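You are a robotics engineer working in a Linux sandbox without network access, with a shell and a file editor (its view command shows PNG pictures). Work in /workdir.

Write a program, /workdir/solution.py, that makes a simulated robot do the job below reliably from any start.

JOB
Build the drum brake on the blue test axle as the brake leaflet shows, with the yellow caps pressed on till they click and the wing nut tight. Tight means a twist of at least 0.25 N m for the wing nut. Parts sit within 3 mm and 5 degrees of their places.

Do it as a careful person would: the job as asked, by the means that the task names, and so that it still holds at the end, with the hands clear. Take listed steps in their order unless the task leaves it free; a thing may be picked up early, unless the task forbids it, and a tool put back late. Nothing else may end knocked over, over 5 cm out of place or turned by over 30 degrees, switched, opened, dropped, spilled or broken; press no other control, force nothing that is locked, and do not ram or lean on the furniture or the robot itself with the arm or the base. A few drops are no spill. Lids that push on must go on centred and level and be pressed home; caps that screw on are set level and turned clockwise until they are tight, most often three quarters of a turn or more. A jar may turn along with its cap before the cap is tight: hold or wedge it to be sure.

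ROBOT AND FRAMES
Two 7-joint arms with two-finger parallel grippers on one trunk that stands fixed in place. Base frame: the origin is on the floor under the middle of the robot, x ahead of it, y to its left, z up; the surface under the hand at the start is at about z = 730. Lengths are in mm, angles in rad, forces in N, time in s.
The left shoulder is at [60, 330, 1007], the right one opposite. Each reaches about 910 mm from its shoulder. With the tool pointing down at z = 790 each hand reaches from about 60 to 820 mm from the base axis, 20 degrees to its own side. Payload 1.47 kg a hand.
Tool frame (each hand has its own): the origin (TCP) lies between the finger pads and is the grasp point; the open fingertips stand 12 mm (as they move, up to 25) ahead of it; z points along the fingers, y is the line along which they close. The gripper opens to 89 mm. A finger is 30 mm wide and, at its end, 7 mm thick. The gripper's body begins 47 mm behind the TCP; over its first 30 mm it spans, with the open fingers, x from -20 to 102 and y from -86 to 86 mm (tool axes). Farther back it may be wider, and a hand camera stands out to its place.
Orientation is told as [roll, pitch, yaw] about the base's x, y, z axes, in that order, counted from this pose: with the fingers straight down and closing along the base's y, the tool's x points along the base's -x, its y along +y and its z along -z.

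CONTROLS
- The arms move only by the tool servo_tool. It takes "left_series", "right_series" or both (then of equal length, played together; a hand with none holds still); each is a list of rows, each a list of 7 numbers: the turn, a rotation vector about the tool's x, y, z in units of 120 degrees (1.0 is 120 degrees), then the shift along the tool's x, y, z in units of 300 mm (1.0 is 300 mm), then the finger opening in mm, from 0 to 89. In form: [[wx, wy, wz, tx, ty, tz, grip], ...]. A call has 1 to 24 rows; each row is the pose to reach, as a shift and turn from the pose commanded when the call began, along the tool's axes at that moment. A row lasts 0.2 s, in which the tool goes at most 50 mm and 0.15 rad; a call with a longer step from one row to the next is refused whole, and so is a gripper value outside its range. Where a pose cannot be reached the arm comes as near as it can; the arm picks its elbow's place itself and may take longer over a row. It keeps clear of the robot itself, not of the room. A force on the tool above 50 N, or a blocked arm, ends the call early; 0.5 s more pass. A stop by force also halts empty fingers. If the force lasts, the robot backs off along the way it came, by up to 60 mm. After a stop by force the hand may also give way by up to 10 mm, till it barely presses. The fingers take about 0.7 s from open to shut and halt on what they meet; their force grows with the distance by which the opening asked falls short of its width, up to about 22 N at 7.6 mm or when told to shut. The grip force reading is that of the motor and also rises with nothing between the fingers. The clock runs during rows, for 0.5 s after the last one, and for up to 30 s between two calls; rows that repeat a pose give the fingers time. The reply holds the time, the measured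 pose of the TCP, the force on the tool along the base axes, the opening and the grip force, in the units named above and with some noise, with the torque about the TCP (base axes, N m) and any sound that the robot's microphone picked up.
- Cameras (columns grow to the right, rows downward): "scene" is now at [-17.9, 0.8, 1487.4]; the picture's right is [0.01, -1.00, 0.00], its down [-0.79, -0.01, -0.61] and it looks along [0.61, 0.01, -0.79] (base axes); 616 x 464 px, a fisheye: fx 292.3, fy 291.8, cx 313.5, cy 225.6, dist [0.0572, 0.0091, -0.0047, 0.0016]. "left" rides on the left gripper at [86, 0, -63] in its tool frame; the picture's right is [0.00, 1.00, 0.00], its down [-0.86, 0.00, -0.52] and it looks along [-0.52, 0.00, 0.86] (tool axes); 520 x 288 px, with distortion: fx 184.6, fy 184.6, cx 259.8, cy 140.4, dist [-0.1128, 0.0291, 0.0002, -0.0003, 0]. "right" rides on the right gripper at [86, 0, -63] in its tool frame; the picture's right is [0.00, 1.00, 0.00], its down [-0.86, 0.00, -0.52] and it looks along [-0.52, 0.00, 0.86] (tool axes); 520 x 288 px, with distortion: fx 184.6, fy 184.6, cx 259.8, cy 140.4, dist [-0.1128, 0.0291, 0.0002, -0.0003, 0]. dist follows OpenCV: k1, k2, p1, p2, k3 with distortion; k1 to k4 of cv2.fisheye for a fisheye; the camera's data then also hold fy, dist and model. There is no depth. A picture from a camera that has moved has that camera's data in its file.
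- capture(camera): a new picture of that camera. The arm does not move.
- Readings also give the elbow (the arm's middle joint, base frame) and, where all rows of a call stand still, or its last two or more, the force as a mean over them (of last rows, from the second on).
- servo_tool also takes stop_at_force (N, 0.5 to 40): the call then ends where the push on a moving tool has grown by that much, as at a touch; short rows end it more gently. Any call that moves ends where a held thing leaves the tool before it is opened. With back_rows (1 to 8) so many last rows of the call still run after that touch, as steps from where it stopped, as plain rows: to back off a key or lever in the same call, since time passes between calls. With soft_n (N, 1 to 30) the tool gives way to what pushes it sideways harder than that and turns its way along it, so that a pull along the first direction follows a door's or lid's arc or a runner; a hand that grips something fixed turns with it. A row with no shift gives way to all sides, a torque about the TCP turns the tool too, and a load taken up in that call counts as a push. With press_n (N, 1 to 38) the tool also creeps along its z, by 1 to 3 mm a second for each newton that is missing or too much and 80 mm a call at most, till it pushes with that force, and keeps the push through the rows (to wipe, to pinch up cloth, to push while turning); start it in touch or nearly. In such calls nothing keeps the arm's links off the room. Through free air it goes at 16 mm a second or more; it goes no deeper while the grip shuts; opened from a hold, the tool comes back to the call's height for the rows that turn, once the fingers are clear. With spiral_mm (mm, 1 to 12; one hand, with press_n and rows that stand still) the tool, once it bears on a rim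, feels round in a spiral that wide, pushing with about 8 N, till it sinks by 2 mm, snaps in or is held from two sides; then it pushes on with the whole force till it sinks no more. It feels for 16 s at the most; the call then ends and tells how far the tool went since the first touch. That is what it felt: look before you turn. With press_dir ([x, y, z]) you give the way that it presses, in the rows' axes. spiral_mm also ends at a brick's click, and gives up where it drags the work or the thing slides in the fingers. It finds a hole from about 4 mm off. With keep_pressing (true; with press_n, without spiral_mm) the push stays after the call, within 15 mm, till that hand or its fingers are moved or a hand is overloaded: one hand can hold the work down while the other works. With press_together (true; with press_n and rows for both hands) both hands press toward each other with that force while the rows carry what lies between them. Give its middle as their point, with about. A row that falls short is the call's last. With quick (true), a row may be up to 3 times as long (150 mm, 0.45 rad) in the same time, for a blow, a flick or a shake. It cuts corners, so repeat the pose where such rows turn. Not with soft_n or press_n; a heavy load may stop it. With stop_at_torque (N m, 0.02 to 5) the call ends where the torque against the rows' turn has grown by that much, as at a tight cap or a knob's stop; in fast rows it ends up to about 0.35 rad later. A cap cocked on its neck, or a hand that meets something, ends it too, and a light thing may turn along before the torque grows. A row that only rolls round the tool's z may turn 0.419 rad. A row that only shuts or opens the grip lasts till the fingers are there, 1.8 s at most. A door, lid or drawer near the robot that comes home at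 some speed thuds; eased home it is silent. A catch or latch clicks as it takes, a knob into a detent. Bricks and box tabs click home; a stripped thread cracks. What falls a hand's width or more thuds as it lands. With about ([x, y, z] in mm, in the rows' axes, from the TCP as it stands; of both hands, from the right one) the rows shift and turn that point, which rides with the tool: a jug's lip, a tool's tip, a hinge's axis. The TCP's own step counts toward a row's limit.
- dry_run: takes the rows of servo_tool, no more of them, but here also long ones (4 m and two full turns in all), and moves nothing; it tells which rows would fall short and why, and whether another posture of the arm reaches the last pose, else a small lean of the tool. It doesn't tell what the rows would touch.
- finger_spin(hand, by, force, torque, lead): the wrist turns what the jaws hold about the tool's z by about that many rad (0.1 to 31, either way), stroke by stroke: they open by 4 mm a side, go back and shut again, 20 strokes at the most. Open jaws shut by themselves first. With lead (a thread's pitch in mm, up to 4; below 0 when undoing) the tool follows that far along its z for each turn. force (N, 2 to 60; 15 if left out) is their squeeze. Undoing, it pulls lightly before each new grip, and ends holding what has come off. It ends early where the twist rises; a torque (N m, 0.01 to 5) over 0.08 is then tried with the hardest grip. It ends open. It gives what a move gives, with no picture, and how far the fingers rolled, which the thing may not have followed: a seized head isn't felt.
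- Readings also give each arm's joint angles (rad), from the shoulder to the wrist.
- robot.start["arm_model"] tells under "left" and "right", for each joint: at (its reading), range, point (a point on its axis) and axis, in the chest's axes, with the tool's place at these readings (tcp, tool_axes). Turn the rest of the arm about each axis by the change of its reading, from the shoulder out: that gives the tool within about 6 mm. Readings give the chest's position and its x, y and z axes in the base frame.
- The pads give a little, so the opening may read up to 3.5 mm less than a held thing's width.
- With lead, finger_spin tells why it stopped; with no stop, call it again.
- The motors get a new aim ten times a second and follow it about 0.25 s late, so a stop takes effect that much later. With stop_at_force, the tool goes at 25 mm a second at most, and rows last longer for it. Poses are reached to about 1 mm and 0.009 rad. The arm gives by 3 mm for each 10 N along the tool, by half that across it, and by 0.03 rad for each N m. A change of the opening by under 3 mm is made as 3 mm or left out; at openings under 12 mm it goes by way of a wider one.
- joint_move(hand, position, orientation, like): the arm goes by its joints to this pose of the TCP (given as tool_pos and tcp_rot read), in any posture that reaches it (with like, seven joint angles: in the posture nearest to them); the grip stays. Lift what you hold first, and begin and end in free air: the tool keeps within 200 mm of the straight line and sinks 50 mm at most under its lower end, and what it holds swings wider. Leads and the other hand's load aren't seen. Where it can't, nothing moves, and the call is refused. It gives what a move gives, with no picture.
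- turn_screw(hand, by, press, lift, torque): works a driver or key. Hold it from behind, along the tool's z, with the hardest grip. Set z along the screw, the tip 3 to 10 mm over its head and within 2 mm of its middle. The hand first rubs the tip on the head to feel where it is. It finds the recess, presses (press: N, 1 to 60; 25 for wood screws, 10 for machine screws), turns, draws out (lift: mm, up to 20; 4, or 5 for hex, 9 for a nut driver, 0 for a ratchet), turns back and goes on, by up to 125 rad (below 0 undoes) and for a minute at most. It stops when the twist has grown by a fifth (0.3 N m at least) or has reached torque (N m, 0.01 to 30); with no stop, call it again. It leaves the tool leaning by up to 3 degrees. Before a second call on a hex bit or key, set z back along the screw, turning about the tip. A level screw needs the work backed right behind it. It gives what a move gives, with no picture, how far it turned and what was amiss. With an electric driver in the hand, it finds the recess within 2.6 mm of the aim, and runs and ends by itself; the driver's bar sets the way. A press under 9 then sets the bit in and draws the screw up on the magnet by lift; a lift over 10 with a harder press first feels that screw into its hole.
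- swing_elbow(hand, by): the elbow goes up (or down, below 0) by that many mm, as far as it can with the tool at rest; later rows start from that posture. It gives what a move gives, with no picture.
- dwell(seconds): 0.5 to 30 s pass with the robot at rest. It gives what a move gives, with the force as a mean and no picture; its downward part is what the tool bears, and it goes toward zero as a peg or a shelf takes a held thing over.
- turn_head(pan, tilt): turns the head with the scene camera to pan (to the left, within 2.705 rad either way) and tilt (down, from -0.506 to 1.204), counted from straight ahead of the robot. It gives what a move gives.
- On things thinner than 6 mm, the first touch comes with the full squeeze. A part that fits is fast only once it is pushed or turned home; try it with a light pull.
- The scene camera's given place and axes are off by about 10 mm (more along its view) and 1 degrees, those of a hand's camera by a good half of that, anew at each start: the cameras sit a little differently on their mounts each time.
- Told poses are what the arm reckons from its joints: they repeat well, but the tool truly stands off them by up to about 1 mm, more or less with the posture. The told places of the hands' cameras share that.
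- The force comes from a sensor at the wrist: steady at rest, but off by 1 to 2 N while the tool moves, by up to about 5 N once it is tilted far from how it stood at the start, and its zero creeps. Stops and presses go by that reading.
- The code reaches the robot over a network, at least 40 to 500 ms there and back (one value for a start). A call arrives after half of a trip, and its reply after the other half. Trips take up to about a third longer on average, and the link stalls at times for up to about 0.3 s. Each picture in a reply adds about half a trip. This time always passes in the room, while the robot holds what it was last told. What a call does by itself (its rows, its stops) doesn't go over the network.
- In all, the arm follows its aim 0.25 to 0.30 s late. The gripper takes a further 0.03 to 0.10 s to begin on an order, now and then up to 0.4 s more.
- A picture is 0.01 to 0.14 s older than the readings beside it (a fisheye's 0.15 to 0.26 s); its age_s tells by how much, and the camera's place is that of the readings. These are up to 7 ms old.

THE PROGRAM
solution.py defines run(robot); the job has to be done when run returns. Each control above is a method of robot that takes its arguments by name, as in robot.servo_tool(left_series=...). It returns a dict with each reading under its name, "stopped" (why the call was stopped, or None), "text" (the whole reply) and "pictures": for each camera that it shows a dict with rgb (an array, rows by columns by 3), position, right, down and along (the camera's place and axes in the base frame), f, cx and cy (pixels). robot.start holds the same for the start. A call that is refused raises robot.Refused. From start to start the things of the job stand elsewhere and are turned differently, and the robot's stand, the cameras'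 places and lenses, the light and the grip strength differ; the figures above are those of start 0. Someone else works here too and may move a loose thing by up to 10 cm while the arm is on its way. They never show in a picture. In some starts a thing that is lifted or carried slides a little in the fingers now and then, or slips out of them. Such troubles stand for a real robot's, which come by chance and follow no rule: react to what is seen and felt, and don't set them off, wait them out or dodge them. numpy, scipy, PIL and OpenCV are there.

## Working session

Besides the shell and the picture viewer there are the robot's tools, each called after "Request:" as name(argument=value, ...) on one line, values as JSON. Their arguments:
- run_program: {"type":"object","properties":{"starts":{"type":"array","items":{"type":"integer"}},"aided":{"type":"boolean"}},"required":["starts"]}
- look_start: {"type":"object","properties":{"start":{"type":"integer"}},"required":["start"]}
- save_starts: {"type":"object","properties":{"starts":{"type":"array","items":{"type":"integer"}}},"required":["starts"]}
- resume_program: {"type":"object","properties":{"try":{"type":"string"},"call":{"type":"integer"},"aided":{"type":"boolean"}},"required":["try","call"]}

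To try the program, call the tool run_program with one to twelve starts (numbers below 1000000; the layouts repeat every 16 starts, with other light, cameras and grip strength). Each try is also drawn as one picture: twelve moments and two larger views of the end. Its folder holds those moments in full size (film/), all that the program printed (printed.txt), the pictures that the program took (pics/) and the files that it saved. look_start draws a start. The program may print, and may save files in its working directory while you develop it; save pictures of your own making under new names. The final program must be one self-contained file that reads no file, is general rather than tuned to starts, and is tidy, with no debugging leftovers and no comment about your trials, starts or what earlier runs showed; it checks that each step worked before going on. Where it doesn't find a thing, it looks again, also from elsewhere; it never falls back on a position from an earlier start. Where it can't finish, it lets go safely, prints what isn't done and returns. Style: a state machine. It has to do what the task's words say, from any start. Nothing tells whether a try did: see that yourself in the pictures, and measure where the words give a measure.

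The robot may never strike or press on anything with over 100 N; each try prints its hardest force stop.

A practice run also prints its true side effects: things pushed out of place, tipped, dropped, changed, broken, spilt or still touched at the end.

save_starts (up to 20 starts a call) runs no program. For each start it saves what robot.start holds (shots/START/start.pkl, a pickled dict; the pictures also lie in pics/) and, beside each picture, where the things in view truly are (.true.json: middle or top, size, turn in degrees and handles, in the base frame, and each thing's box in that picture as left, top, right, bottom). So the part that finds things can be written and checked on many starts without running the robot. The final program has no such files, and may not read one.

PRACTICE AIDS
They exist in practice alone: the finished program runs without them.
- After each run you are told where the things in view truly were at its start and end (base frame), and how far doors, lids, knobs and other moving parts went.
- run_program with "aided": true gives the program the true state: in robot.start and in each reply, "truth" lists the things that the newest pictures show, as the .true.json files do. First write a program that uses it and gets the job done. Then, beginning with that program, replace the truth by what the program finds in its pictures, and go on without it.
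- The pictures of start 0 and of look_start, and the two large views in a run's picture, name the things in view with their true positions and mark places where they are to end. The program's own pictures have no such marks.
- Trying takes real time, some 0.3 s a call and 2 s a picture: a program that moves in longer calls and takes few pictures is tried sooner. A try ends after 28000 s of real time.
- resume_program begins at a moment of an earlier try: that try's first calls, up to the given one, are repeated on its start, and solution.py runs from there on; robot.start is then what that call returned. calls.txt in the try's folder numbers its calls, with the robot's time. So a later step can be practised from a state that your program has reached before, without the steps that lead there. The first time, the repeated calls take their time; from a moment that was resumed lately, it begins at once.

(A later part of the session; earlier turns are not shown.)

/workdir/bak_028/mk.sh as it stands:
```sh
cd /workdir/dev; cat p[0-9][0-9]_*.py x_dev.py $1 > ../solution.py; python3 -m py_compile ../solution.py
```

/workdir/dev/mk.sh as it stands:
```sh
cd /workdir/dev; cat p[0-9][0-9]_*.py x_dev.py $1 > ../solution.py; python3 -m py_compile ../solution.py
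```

```bash
cd /workdir/dev && cat p10_geom.py p30_camera.py p35_base.py
```

```text
import copy
import math
from collections import Counter, namedtuple
from functools import cache, cached_property

import cv2
import numpy as np
from scipy import ndimage
from scipy.spatial.transform import Rotation

# ---------------------------------------------------------------------------
# Geometry.  A pose is a 4 x 4 matrix; lengths are in mm, angles in rad.
# ---------------------------------------------------------------------------

PI = math.pi
DOWN = np.diag([-1.0, 1.0, -1.0])
UP = np.array([0.0, 0.0, 1.0])


def rad(degrees):
    return math.radians(degrees)


def wrap(angle, period=2 * PI):
    return (angle + period / 2) % period - period / 2


def unit(v):
    return v / np.maximum(np.linalg.norm(v, axis=-1, keepdims=True), 1e-9)


def turn(vector):
    return cv2.Rodrigues(np.array(vector, float))[0]


def rx(a):
    return turn([a, 0, 0])


def ry(a):
    return turn([0, a, 0])


def rz(a):
    return turn([0, 0, a])


def turn_vector(R):
    return Rotation.from_matrix(R).as_rotvec()


def pose(p=(0, 0, 0), R=None):
    T = np.eye(4)
    T[:3, 3] = p
    if R is not None:
        T[:3, :3] = R
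    return T


def inv(T):
    return pose(-T[:3, :3].T @ T[:3, 3], T[:3, :3].T)


def apply(T, points):
    return np.asarray(points, float) @ T[:3, :3].T + T[:3, 3]


def shifted(T, by):
    return pose(T[:3, 3] + by, T[:3, :3])


def heading(v):
    return math.atan2(v[1], v[0])


def tilt(T):
    return math.acos(np.clip(T[2, 2], -1, 1))


# ---------------------------------------------------------------------------
# Solids.  A shape knows its outline from any eye point and what hides it.
# ---------------------------------------------------------------------------

# How each material shows, as a mix of streaks in (redder, bluer) than the table:
# start, end, width, then brightness, its spread and the streak's share.
TONES = {
    'wood': [((0, 0), (0.045, 0), 0.027, 0, 0.29, 1), ((-0.02, 0.04), (0.08, -0.07), 0.03, -0.45, 0.4, 0.14)],
    'steel': [((-0.16, 0.3), (-0.11, 0.22), 0.028, 0.05, 0.4, 0.6), ((-0.11, 0.22), (0.05, -0.08), 0.03, -0.6, 0.45, 0.4),
              ((-0.16, 0.3), (-0.4, 0.52), 0.04, -0.7, 0.45, 0.15)],
    'dark': [((-0.14, 0.28), (0.02, 0.05), 0.035, -0.85, 0.35, 1)],
    'brass': [((-0.02, -0.12), (0.11, -0.6), 0.05, -0.25, 0.35, 1), ((-0.15, 0.15), (-0.02, -0.12), 0.05, -0.1, 0.45, 0.15)],
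    'yellow': [((0, -0.3), (0.06, -1.05), 0.065, 0.22, 0.25, 1)],
    'red': [((0.3, 0.2), (0.75, 0), 0.09, -0.5, 0.5, 1)],
    'brown': [((0.02, 0.13), (0.28, -0.14), 0.035, -0.3, 0.32, 1)],
    'blue': [((-0.25, 0.43), (-0.54, 0.61), 0.04, -0.2, 0.4, 1)],
}


def along_segment(a, b, step):
    n = max(1, round(float(np.linalg.norm(b - a)) / step + 0.013))
    return a + (np.arange(n)[:, None] + 0.5) / n * (b - a)


def in_polygon(polygon, u, v):
    inside = np.zeros(u.shape, bool)
    for (u0, v0), (u1, v1) in zip(polygon, np.roll(polygon, -1, 0)):
        if v0 != v1:
            inside ^= ((v0 > v) != (v1 > v)) & (u < u0 + (v - v0) * (u1 - u0) / (v1 - v0))
    return inside


def sharp_corners(polygon):
    ahead = unit(np.roll(polygon, -1, 0) - polygon)
    return (ahead * np.roll(ahead, 1, 0)).sum(1) < math.cos(rad(35))


class Turned:
    """A counter-clockwise (radius, height) profile swept round z, in full or along an arc."""

    def __init__(self, tone, profile, at=(0, 0, 0), R=None, arc=None):
        self.tone, self.profile, self.T, self.arc = tone, np.array(profile, float), pose(at, R), arc

    def corners(self):
        r, z = self.profile[:, 0].max(), self.profile[:, 1]
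        a = np.linspace(*(self.arc or (0, 2 * PI)), 25)
        return np.array([[k * math.cos(t), k * math.sin(t), h] for t in a
                         for k in (r, self.profile[:, 0].min()) for h in (z.min(), z.max())])

    def covers(self, angle):
        return True if self.arc is None else (angle - self.arc[0]) % (2 * PI) < self.arc[1] - self.arc[0]

    def contains(self, p):
        return (in_polygon(self.profile, np.hypot(p[..., 0], p[..., 1]) + 1e-6, p[..., 2])
                & self.covers(np.arctan2(p[..., 1], p[..., 0])))

    def sides(self):
        return [(a, b) for a, b in zip(self.profile, np.roll(self.profile, -1, 0)) if a[0] + b[0] > 0]

    def ring(self, r, step):
        a0, a1 = self.arc or (0, 2 * PI)
        a = along_segment(np.array([a0]), np.array([a1]), min(step / max(r, 0.1), 0.6))[:, 0]
        return np.cos(a), np.sin(a)

    def creases(self, step):
        for (r, z), sharp in zip(self.profile, sharp_corners(self.profile)):
            if r > 0 and sharp:
                c, s = self.ring(r, step)
                yield np.c_[r * c, r * s, z + 0 * c], np.c_[-s, c, 0 * c]
        for angle in self.arc or ():
            plane = np.array([[math.cos(angle), math.sin(angle), 0], [0, 0, 1]])
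            for a, b in self.sides():
                p = along_segment(a, b, step) @ plane
                yield p, np.tile(unit(b - a) @ plane, (len(p), 1))

    def skin(self, step):
        for a, b in self.sides():
            d = unit(b - a)
            for r, z in along_segment(a, b, step):
                c, s = self.ring(r, step)
                yield np.c_[r * c, r * s, z + 0 * c], np.c_[d[1] * c, d[1] * s, -d[0] + 0 * c]

    def limbs(self, eye, step):
        """The lines along which the curved faces turn away from the eye."""
        rows = [np.c_[p, np.tile(unit(b - a), (len(p), 1))] for a, b in self.sides() if b[1] > a[1]
                for p in [along_segment(a, b, step)]]
        r, z, dr, dz = np.tile(np.vstack(rows), (2, 1)).T
        cosine = (r + dr * (eye[2] - z) / dz) / max(math.hypot(eye[0], eye[1]), 1e-6)
        angle = heading(eye) + np.repeat([1, -1], len(r) // 2) * np.arccos(np.clip(cosine, -1, 1))
        c, s = np.cos(angle), np.sin(angle)
        return np.c_[r * c, r * s, z], np.c_[dr * c, dr * s, dz], (np.abs(cosine) < 1) & self.covers(angle)


class Slab:
    """A counter-clockwise outline drawn out along z."""

    def __init__(self, tone, outline, z0, z1, at=(0, 0, 0), R=None):
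        self.tone, self.outline, self.z, self.T = tone, np.array(outline, float), (z0, z1), pose(at, R)

    def corners(self):
        return np.array([[x, y, z] for x, y in self.outline for z in self.z])

    def contains(self, p):
        return in_polygon(self.outline, p[..., 0], p[..., 1]) & (p[..., 2] > self.z[0]) & (p[..., 2] < self.z[1])

    def creases(self, step):
        for a, b, sharp in zip(self.outline, np.roll(self.outline, -1, 0), sharp_corners(self.outline)):
            lines = [(np.r_[a, z], np.r_[b, z]) for z in self.z]
            for u, v in lines + [(np.r_[a, self.z[0]], np.r_[a, self.z[1]])] * int(sharp):
                p = along_segment(u, v, step)
                yield p, np.tile(unit(v - u), (len(p), 1))

    def skin(self, step):
        low, high = self.outline.min(0), self.outline.max(0)
        x, y = np.meshgrid(*[along_segment(low[[k]], high[[k]], step)[:, 0] for k in (0, 1)])
        face = np.c_[x.ravel(), y.ravel()][in_polygon(self.outline, x.ravel(), y.ravel())]
        for z, sign in zip(self.z, (-1, 1)):
            yield np.c_[face, np.full(len(face), z)], np.tile(sign * UP, (len(face), 1))
        for a, b in zip(self.outline, np.roll(self.outline, -1, 0)):
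            d, p = unit(b - a), along_segment(a, b, step)
            for z in along_segment(np.array(self.z[:1]), np.array(self.z[1:]), step)[:, 0]:
                yield np.c_[p, np.full(len(p), z)], np.tile([d[1], -d[0], 0], (len(p), 1))

    def limbs(self, eye, step):
        return np.zeros((0, 3)), np.zeros((0, 3)), np.zeros(0, bool)


def rod(tone, r, z0, z1, bore=0.0, **where):
    return Turned(tone, [(bore, z0), (r, z0), (r, z1), (bore, z1)], **where)


def pin(tone, r, z0, z1, **where):
    """A rod with a ball end."""
    dome = [(r * math.cos(a), z1 - r + r * math.sin(a)) for a in np.radians([0, 30, 60])]
    return Turned(tone, [(0, z0), (r, z0), *dome, (0, z1)], **where)


def block(tone, x0, x1, y0, y1, z0, z1, **where):
    return Slab(tone, [(x0, y0), (x1, y0), (x1, y1), (x0, y1)], z0, z1, **where)


class Shape:
    CELL = 0.5

    def __init__(self, *solids, step=2.0):
        self.solids, self.step, self.aspects = solids, step, {}
        corners = np.vstack([apply(s.T, s.corners()) for s in solids])
        self.low, self.high = corners.min(0), corners.max(0)
        self.middle = (self.low + self.high) / 2
        self.radius = float(np.linalg.norm(corners - self.middle, axis=1).max())

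    @cached_property
    def grid(self):
        """Which cells lie well inside the shape."""
        origin = self.low - 2 * self.CELL
        grid = np.zeros(np.ceil((self.high - origin) / self.CELL).astype(int) + 3, bool)
        for solid in self.solids:
            corners = (apply(solid.T, solid.corners()) - origin) / self.CELL
            xs, ys, zs = (slice(max(0, int(a) - 1), min(n, int(b) + 2))
                          for a, b, n in zip(corners.min(0), corners.max(0), grid.shape))
            for x in range(xs.start, xs.stop):
                cells = np.moveaxis(np.mgrid[x:x + 1, ys, zs], 0, -1)[0]
                grid[x, ys, zs] |= solid.contains(apply(inv(solid.T), origin + (cells + 0.5) * self.CELL))
        return ndimage.binary_erosion(grid)

    def filled(self, points):
        cells = ((points - np.float32(self.low)) / self.CELL + 2).astype(np.int32)
        return self.grid.take(np.ravel_multi_index(tuple(np.moveaxis(cells, -1, 0)), self.grid.shape, mode='clip'))

    def hides(self, points, eye):
        """Which points the shape hides from the eye, all in the shape's own frame."""
        rays = unit(eye - points)
        nearest = ((self.middle - points) * rays).sum(1)
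        miss = np.linalg.norm(points + nearest[:, None] * rays - self.middle, axis=1)
        hidden = np.zeros(len(points), bool)
        near = np.flatnonzero((miss < self.radius) & (nearest > -self.radius))
        if len(near):
            steps = np.r_[np.arange(0, 12, 0.6), np.arange(12, 2 * self.radius, 1.2)]
            reach = np.maximum(nearest[near] - self.radius, 0)[:, None] + steps
            start, way = np.float32(points[near, None]), np.float32(rays[near, None])
            hidden[near] = self.filled(start + np.float32(reach[..., None]) * way).any(1)
        return hidden

    def gathered(self, pieces):
        points, vectors, tones = [], [], []
        for solid in self.solids:
            for p, v in pieces(solid):
                points.append(apply(solid.T, p))
                vectors.append(v @ solid.T[:3, :3].T)
                tones += [list(TONES).index(solid.tone)] * len(p)
        return np.vstack(points), np.vstack(vectors), np.array(tones)

    @cached_property
    def creases(self):
        return self.gathered(lambda solid: solid.creases(self.step))[:2]

    @cached_property
    def skin(self):
        """Points spread over the surface, with their normals and tones."""
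        return self.gathered(lambda solid: solid.skin(1.3 * self.step))

    @cached_property
    def points(self):
        return np.vstack([self.skin[0], self.creases[0]])

    def lines(self, eye):
        points, tangents = ([a] for a in self.creases)
        real = [np.ones(len(points[0]), bool)]
        for solid in self.solids:
            p, t, ok = solid.limbs(apply(inv(solid.T), eye), self.step)
            points.append(apply(solid.T, p))
            tangents.append(t @ solid.T[:3, :3].T)
            real.append(ok)
        return np.vstack(points), np.vstack(tangents), np.concatenate(real)

    def outline(self, eye):
        """Points and directions of all edges that the eye sees."""
        points, tangents, real = self.lines(eye)
        real[real] = ~self.hides(points[real], eye)
        return points[real], tangents[real]

    def aspect(self, direction):
        """Samples of the edges and the surface that show from about that direction, around the middle."""
        key = tuple(np.rint(3 * unit(direction)).astype(int))
        if key not in self.aspects:
            toward = unit(np.array(key, float) + [0.03, 0.02, 0])
            eye, shuffle = self.middle + 220 * toward, np.random.default_rng(0).permutation
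            points, tangents, real = self.lines(eye)
            edge = shuffle(np.flatnonzero(real))[:350]
            lengths = np.linalg.norm(np.cross(tangents, toward), axis=1) * self.step * real.sum() / len(edge)
            edge = edge[~self.hides(points[edge], eye)]
            spots, normals, tones = self.skin
            facing = (normals * unit(eye - spots)).sum(1)
            face = shuffle(np.flatnonzero(facing > 0.1))[:200]
            areas = facing * (1.3 * self.step) ** 2 * (facing > 0.1).sum() / len(face)
            face = face[~self.hides(spots[face], eye)]
            self.aspects[key] = (points[edge] - self.middle, tangents[edge], lengths[edge],
                                 spots[face] - self.middle, tones[face], areas[face])
        return self.aspects[key]


# ---------------------------------------------------------------------------
# The gripper, as boxes in the tool's frame.
# ---------------------------------------------------------------------------

LENS = pose([86, 0, -63], Rotation.from_matrix([[0, -0.8556, -0.5177], [1, 0, 0], [0, -0.5177, 0.8556]]).as_matrix())
SIGHT = unit(LENS[:3, :3] @ [0, -0.18, 1])
STEEP = math.atan2(-SIGHT[0], SIGHT[2])
WIDE = 89.0


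def fingertip(opening):
    """How far the fingertips stand ahead of the TCP."""
    return math.sqrt(55 ** 2 - (opening / 2 - 9) ** 2) - 29.9


def finger_boxes(opening):
    tip, pad = fingertip(opening), opening / 2
    layers = ((15, 0, 6.5, 0, 8), (16, 0, 13.3, 8, 41), (16, 0, 20, 41, 48), (16, 0, 27, 48, 55),
              (18, -5, 34, 55, 58), (18, -5, 41, 58, 75))
    return np.array([[(-x, min(side * (pad + y0), side * (pad + y1)), tip - z1),
                      (x, max(side * (pad + y0), side * (pad + y1)), tip - z0)]
                     for x, y0, y1, z0, z1 in layers for side in (-1, 1)])


BODY_BOXES = np.array([[(-24, -52, -110), (30, 52, -46.5)], [(30, -24, -110), (104, 24, -62)],
                       [(-50, -55, -300), (70, 55, -110)]], float)


def box_corners(boxes):
    return np.stack([boxes[:, [i, j, k], [0, 1, 2]] for i in (0, 1) for j in (0, 1) for k in (0, 1)], 1)


# ---------------------------------------------------------------------------
# Pictures and model fitting.
# ---------------------------------------------------------------------------

BINS = 8
EDGE_WORTH = 12.0
COOL, RUDDY = np.float32([-0.48, 0.88, 0]), np.float32([0.88, 0.48, 0])


def tenths(values):
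    return np.rint(10 * values).astype(np.int8)


def bin_of(normals):
    return np.rint(np.arctan2(normals[:, 1], normals[:, 0]) * BINS / PI).astype(int) % BINS


class Picture:
    def __init__(self, data, hand=None):
        self.hand = hand
        self.opening = hand.width if hand else None
        self.told = pose(data['position'], Rotation.from_matrix(
            np.column_stack([data['right'], data['down'], data['along']])).as_matrix())
        self.focal = np.array([data['f'], data.get('fy', data['f'])], float)
        self.centre = np.array([data['cx'], data['cy']], float)
        self.dist = np.array(data['dist'], float)
        self.rgb = cv2.GaussianBlur(np.asarray(data['rgb'], np.float32), (0, 0), 0.6)
        self.size = np.array(self.rgb.shape[1::-1])

    def logs(self):
        """For each pixel: how red, how blue and how bright it is, as logarithms."""
        r, g, b = np.moveaxis(np.log(self.rgb + 4), 2, 0)
        return np.dstack([r - g, b - g, g])

    def colours(self):
        """The logs as they differ from those of the wood nearby, which takes out the cast of sun and shade."""
        colours = self.logs() - (self.hand.wood if self.hand else wood_colour([self]))
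        cool, ruddy = colours @ COOL, colours @ RUDDY
        wood = np.float32((np.abs(cool + 0.02) < 0.16) & (np.abs(ruddy - 0.015) < 0.06) & (colours[..., 2] > -0.7))
        cast = cv2.GaussianBlur(cool * wood, (0, 0), 9) / (cv2.GaussianBlur(wood, (0, 0), 9) + 0.08)
        return colours - cast[..., None] * COOL

    @property
    def camera(self):
        return self.told @ self.hand.mount if self.hand else self.told

    @property
    def eye(self):
        return self.camera[:3, 3]

    @property
    def tool(self):
        return self.told @ inv(LENS)

    def pixels(self, local):
        """Where points given in the axes of a hand's camera show."""
        k1, k2, p1, p2, _ = self.dist
        depth = np.maximum(local[..., 2], 1.0)
        x, y = local[..., 0] / depth, local[..., 1] / depth
        r2 = np.minimum(x * x + y * y, 6.0)
        gain = 1 + k1 * r2 + k2 * r2 * r2
        return self.centre + self.focal * np.stack([x * gain + 2 * p1 * x * y + p2 * (r2 + 2 * x * x),
                                                    y * gain + 2 * p2 * x * y + p1 * (r2 + 2 * y * y)], -1)

    @cached_property
    def tones(self):
        """For each material, the log of how likely it is to give each pixel, in tenths."""
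        red, blue, bright = cv2.split(self.colours())
        likely = np.full((len(TONES), *bright.shape), 0.15, np.float32)
        for layer, streaks in zip(likely, TONES.values()):
            for start, end, width, level, spread, share in streaks:
                u, v, du, dv = red - start[0], blue - start[1], end[0] - start[0], end[1] - start[1]
                along = np.clip((u * du + v * dv) / (du * du + dv * dv), 0, 1)
                miss = ((u - along * du) ** 2 + (v - along * dv) ** 2) / width ** 2 + ((bright - level) / spread) ** 2
                layer += share / (2 * PI * width * spread * (math.hypot(du, dv) + 2.5 * width)) * np.exp(-0.5 * np.minimum(miss, 40))
        return tenths(np.log(likely))

    @cached_property
    def contrasts(self):
        """For each of the BINS directions, what an edge across it is worth near each pixel, in tenths."""
        dx, dy = (cv2.Sobel(self.rgb, cv2.CV_32F, *order, scale=1 / 8) for order in ((1, 0), (0, 1)))
        xx, xy, yy = (dx * dx).sum(2), (dx * dy).sum(2), (dy * dy).sum(2)
        layers = []
        for angle in np.arange(BINS) * PI / BINS:
            c, s = math.cos(angle), math.sin(angle)
            power = c * c * xx + 2 * c * s * xy + s * s * yy
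            layer = power / (power + 50) * (power / (xx + yy + 1e-3)) ** 4
            layers.append(cv2.GaussianBlur(cv2.dilate(layer, np.ones((3, 3))), (0, 0), 0.8) - 0.5 * cv2.blur(layer, (15, 15)))
        return tenths(EDGE_WORTH * (np.array(layers) - 0.3))

    def project(self, points):
        return self.pixels(apply(inv(self.camera), points))

    def rays(self, pixels):
        plain = ((np.asarray(pixels, float) - self.centre) / self.focal).reshape(-1, 1, 2)
        if self.hand:
            flat = cv2.undistortPointsIter(plain, np.eye(3), self.dist, None, None, (cv2.TERM_CRITERIA_COUNT, 30, 0))
        else:
            flat = cv2.fisheye.undistortPoints(plain, np.eye(3), self.dist)
        return unit(np.c_[flat[:, 0], np.ones(len(flat))] @ self.camera[:3, :3].T)

    def on_level(self, pixels, z):
        rays = self.rays(pixels)
        return self.eye + rays * ((z - self.eye[2]) / np.minimum(rays[:, 2:], -0.05))

    @cached_property
    def unmasked(self):
        """The pixels that the hand's own fingers leave free."""
        mask = np.zeros(self.rgb.shape[:2], np.uint8)
        mask[2:-2, 2:-2] = 1
        for corners in box_corners(finger_boxes(self.opening) + [[-0.5], [0.5]]):
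            outline = self.project(apply(self.tool, corners))
            cv2.fillConvexPoly(mask, cv2.convexHull(np.rint(outline).astype(np.int32)), 0)
        return mask > 0

    def lookup(self, image, pixels):
        cells = np.clip(np.rint(pixels).astype(int), 0, self.size - 1)
        return image[cells[..., 1], cells[..., 0]]

    def sees(self, pixels):
        return self.lookup(self.unmasked, pixels)

    def shows(self, points):
        """Which points of the room lie in the picture and clear of the fingers."""
        return self.sees(self.project(points)) & ((points - self.eye) @ self.camera[:3, 2] > 20)

    def hidden(self, points, things):
        hidden = np.zeros(len(points), bool)
        for shape, T in things:
            back = inv(T)
            hidden[~hidden] = shape.hides(apply(back, points[~hidden]), apply(back, self.eye))
        return hidden

    def outline(self, shape, T, others=()):
        """The edges of a thing that show in this picture: points and directions in its own frame."""
        points, tangents = shape.outline(apply(inv(T), self.eye))
        world = apply(T, points)
        shown = self.shows(world)
        shown[shown] = ~self.hidden(world[shown], others)
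        return points[shown], tangents[shown]

    def across(self, T, points, tangents):
        """The pixels of edge points, the edges' normals there and their lengths in pixels for each mm."""
        pixels = self.project(apply(T, points))
        along = (self.project(apply(T, points + 0.1 * tangents)) - pixels) * 10
        return pixels, unit(along) @ [[0, 1], [-1, 0]], np.linalg.norm(along, axis=1)

    def nearest_edges(self, pixels, normals, reach):
        """How far along each normal the likeliest edge lies, and how clear it is."""
        steps = np.arange(-reach - 1, reach + 1.01, 0.25)
        line = pixels[:, None] + steps[:, None] * normals[:, None]
        side = (normals @ [[0, 1], [-1, 0]])[:, None]
        profile = sum(cv2.remap(self.rgb, (line + k * side).astype(np.float32), None, cv2.INTER_LINEAR,
                                borderMode=cv2.BORDER_REPLICATE) for k in (-1, 0, 1)) / 3
        slope = np.linalg.norm(profile[:, 4:] - profile[:, :-4], axis=2)
        before, here, after, steps = slope[:, :-2], slope[:, 1:-1], slope[:, 2:], steps[3:-3]
        merit = np.where((here >= before) & (here > after), here / (here + 8) * np.exp(-2 * (steps / reach) ** 2), 0)
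        best = np.arange(len(pixels)), merit.argmax(1)
        a, b, c = before[best], here[best], after[best]
        offset = steps[best[1]] + 0.25 * np.clip(0.5 * (a - c) / np.minimum(a - 2 * b + c, -1e-6), -1, 1)
        return offset, np.where(merit[best] > 0, b * b / (b * b + 36), 0)


def wood_colour(pictures):
    logs = np.vstack([picture.logs()[::3, ::3].reshape(-1, 3) for picture in pictures])
    warmth = logs[:, 0] - logs[:, 1]
    bright = logs[:, 2] > np.percentile(logs[:, 2], 95) - 1
    return np.median(logs[bright & (warmth > 0.2) & (warmth < 0.95)], 0)


def twist(vector):
    return pose(vector[:3], turn(vector[3:]))


def untwist(T):
    return np.r_[T[:3, 3], turn_vector(T[:3, :3])]


MOUNT_SPREAD = np.array([6, 6, 12, 0.015, 0.015, 0.015])
EDGE_WEIGHT = 1.0


def fit(shape, T, pictures, spread, others=(), reaches=(3, 2, 1.5, 1.5), frame=None, calibrate=None):
    """Moves a thing's pose till its edges lie on those of the pictures.

    spread tells how far it may shift along and turn about the axes of frame (by default the room's, at the
    thing's middle).  With calibrate, that hand's camera mount is fitted along with it."""
    frame = pose(apply(T, shape.middle)) if frame is None else frame
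    held, change = inv(frame) @ T, np.eye(4)
    stiffness = 1 / np.r_[spread, MOUNT_SPREAD] ** 2
    free = 12 if calibrate else 6
    for step, reach in enumerate(reaches):
        pivot = frame @ change
        T = pivot @ held
        if step % 2 == 0:
            outlines = [picture.outline(shape, T, others) for picture in pictures]
        normal = np.diag(stiffness)
        pull = -stiffness * np.r_[untwist(change), untwist(calibrate.mount if calibrate else np.eye(4))]
        for picture, (points, tangents) in zip(pictures, outlines):
            if len(points) < 4:
                continue
            pixels, normals, length = picture.across(T, points, tangents)
            offset, weight = picture.nearest_edges(pixels, normals, reach)
            weight *= EDGE_WEIGHT * np.minimum(1, length * shape.step / 2) / (1 + (2.5 * offset / reach) ** 2)
            local = apply(inv(picture.camera) @ T, points)
            gain = np.column_stack([((picture.pixels(local + 0.01 * axis) - pixels) * normals).sum(1) * 100
                                    for axis in np.eye(3)])
            own = gain @ picture.camera[:3, :3].T @ pivot[:3, :3]
            slopes = np.hstack([own, np.cross(apply(held, points), own), -gain, -np.cross(local, gain)])
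            normal += slopes.T @ (slopes * weight[:, None])
            pull += slopes.T @ (weight * offset)
        move = np.linalg.solve(normal[:free, :free], pull[:free])
        change = change @ twist(move[:6])
        if calibrate:
            calibrate.mount = calibrate.mount @ twist(move[6:])
    return frame @ change @ held


# ---------------------------------------------------------------------------
# Finding the blue base, which also serves to calibrate the hands' cameras.
# ---------------------------------------------------------------------------

FOOT = Shape(SHAPES['base'].solids[0], step=4.0)
LEVEL = np.array([1, 1, 0.01, 1e-4, 1e-4, 1])


def blue_patches(picture):
    """The blue patches of about the base's size, the best first: pose and outline in the picture."""
    red, blue, _ = np.moveaxis(picture.colours(), 2, 0)
    mask = cv2.morphologyEx((blue - red > 0.72).astype(np.uint8), cv2.MORPH_CLOSE, np.ones((3, 3)))
    found = []
    for contour in cv2.findContours(mask, cv2.RETR_EXTERNAL, cv2.CHAIN_APPROX_NONE)[0]:
        if cv2.contourArea(contour) > 60:
            points = picture.on_level(contour[:, 0], TABLE + 8)
            middle, sides, angle = cv2.minAreaRect(points[:, :2].astype(np.float32))
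            misfit = abs(math.log(max(sides) / 152)) + abs(math.log((min(sides) + 1) / 114))
            if misfit < 1.0 and 150 < middle[0] < 900 and abs(middle[1]) < 700:
                found.append((misfit, pose([*middle, TABLE], rz(rad(angle + 90 * (sides[1] > sides[0])))), contour))
    return [entry[1:] for entry in sorted(found, key=lambda entry: entry[0])]


def edge_match(shape, T, pictures, others=(), reach=1.0):
    """The share of a thing's edges that the pictures bear out, and the length of those in view in pixels."""
    met = total = 0.0
    for picture in pictures:
        points, tangents = picture.outline(shape, T, others)
        if len(points):
            pixels, normals, length = picture.across(T, points, tangents)
            offset, weight = picture.nearest_edges(pixels, normals, reach + 0.5)
            met += (weight * length / (1 + (offset / reach) ** 4)).sum() * shape.step
            total += length.sum() * shape.step
    return met / max(total, 1), total


def calibrate(hand, pictures, near):
    """Fits the base and the hand's camera mount to views from all round; gives the axle's frame or None."""
    hand.mount, hand.wood = np.eye(4), wood_colour(pictures)
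    guesses, stencils = [], []
    for picture in pictures:
        for T, contour in blue_patches(picture):
            if np.linalg.norm(T[:3, 3] - near) < 70:
                stencil = copy.copy(picture)
                stencil.rgb = cv2.GaussianBlur(cv2.fillConvexPoly(np.zeros_like(picture.rgb), cv2.convexHull(contour),
                                                                  (200, 200, 200)), (0, 0), 1.0)
                guesses.append(T)
                stencils.append(stencil)
                break
    if len(guesses) < 3:
        return None
    yaws = np.array([heading(T[:, 0]) for T in guesses])
    usual = np.angle(np.exp(2j * yaws).sum()) / 2
    rough = pose(np.median([T[:3, 3] for T in guesses], 0), rz(usual + np.median(wrap(yaws - usual, PI))))
    centring = pose(-FOOT.middle * [1, 1, 0])
    rough = fit(FOOT, rough @ centring, stencils, LEVEL * [20, 20, 1, 1, 1, 0.2], reaches=(25, 18, 12, 8, 5, 3),
                calibrate=hand) @ inv(centring)
    base = SHAPES['base']
    T = max((rough @ pose(R=rz(a)) @ centring for a in (0, PI)),
            key=lambda T: edge_match(base, T, pictures, reach=2.5)[0])
    T = fit(base, T, pictures, LEVEL * [5, 5, 1, 1, 1, 0.05], reaches=(3, 3, 2, 2, 1.5, 1.5, 1.2, 1.2), calibrate=hand)
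    return T if edge_match(base, T, pictures)[0] > 0.4 else None
```

```bash
cd /workdir/dev && sh mk.sh && free -m
```

```text
               total        used        free      shared  buff/cache   available
Mem:            3984         320        3528          13         357        3663
Swap:              0           0           0
```

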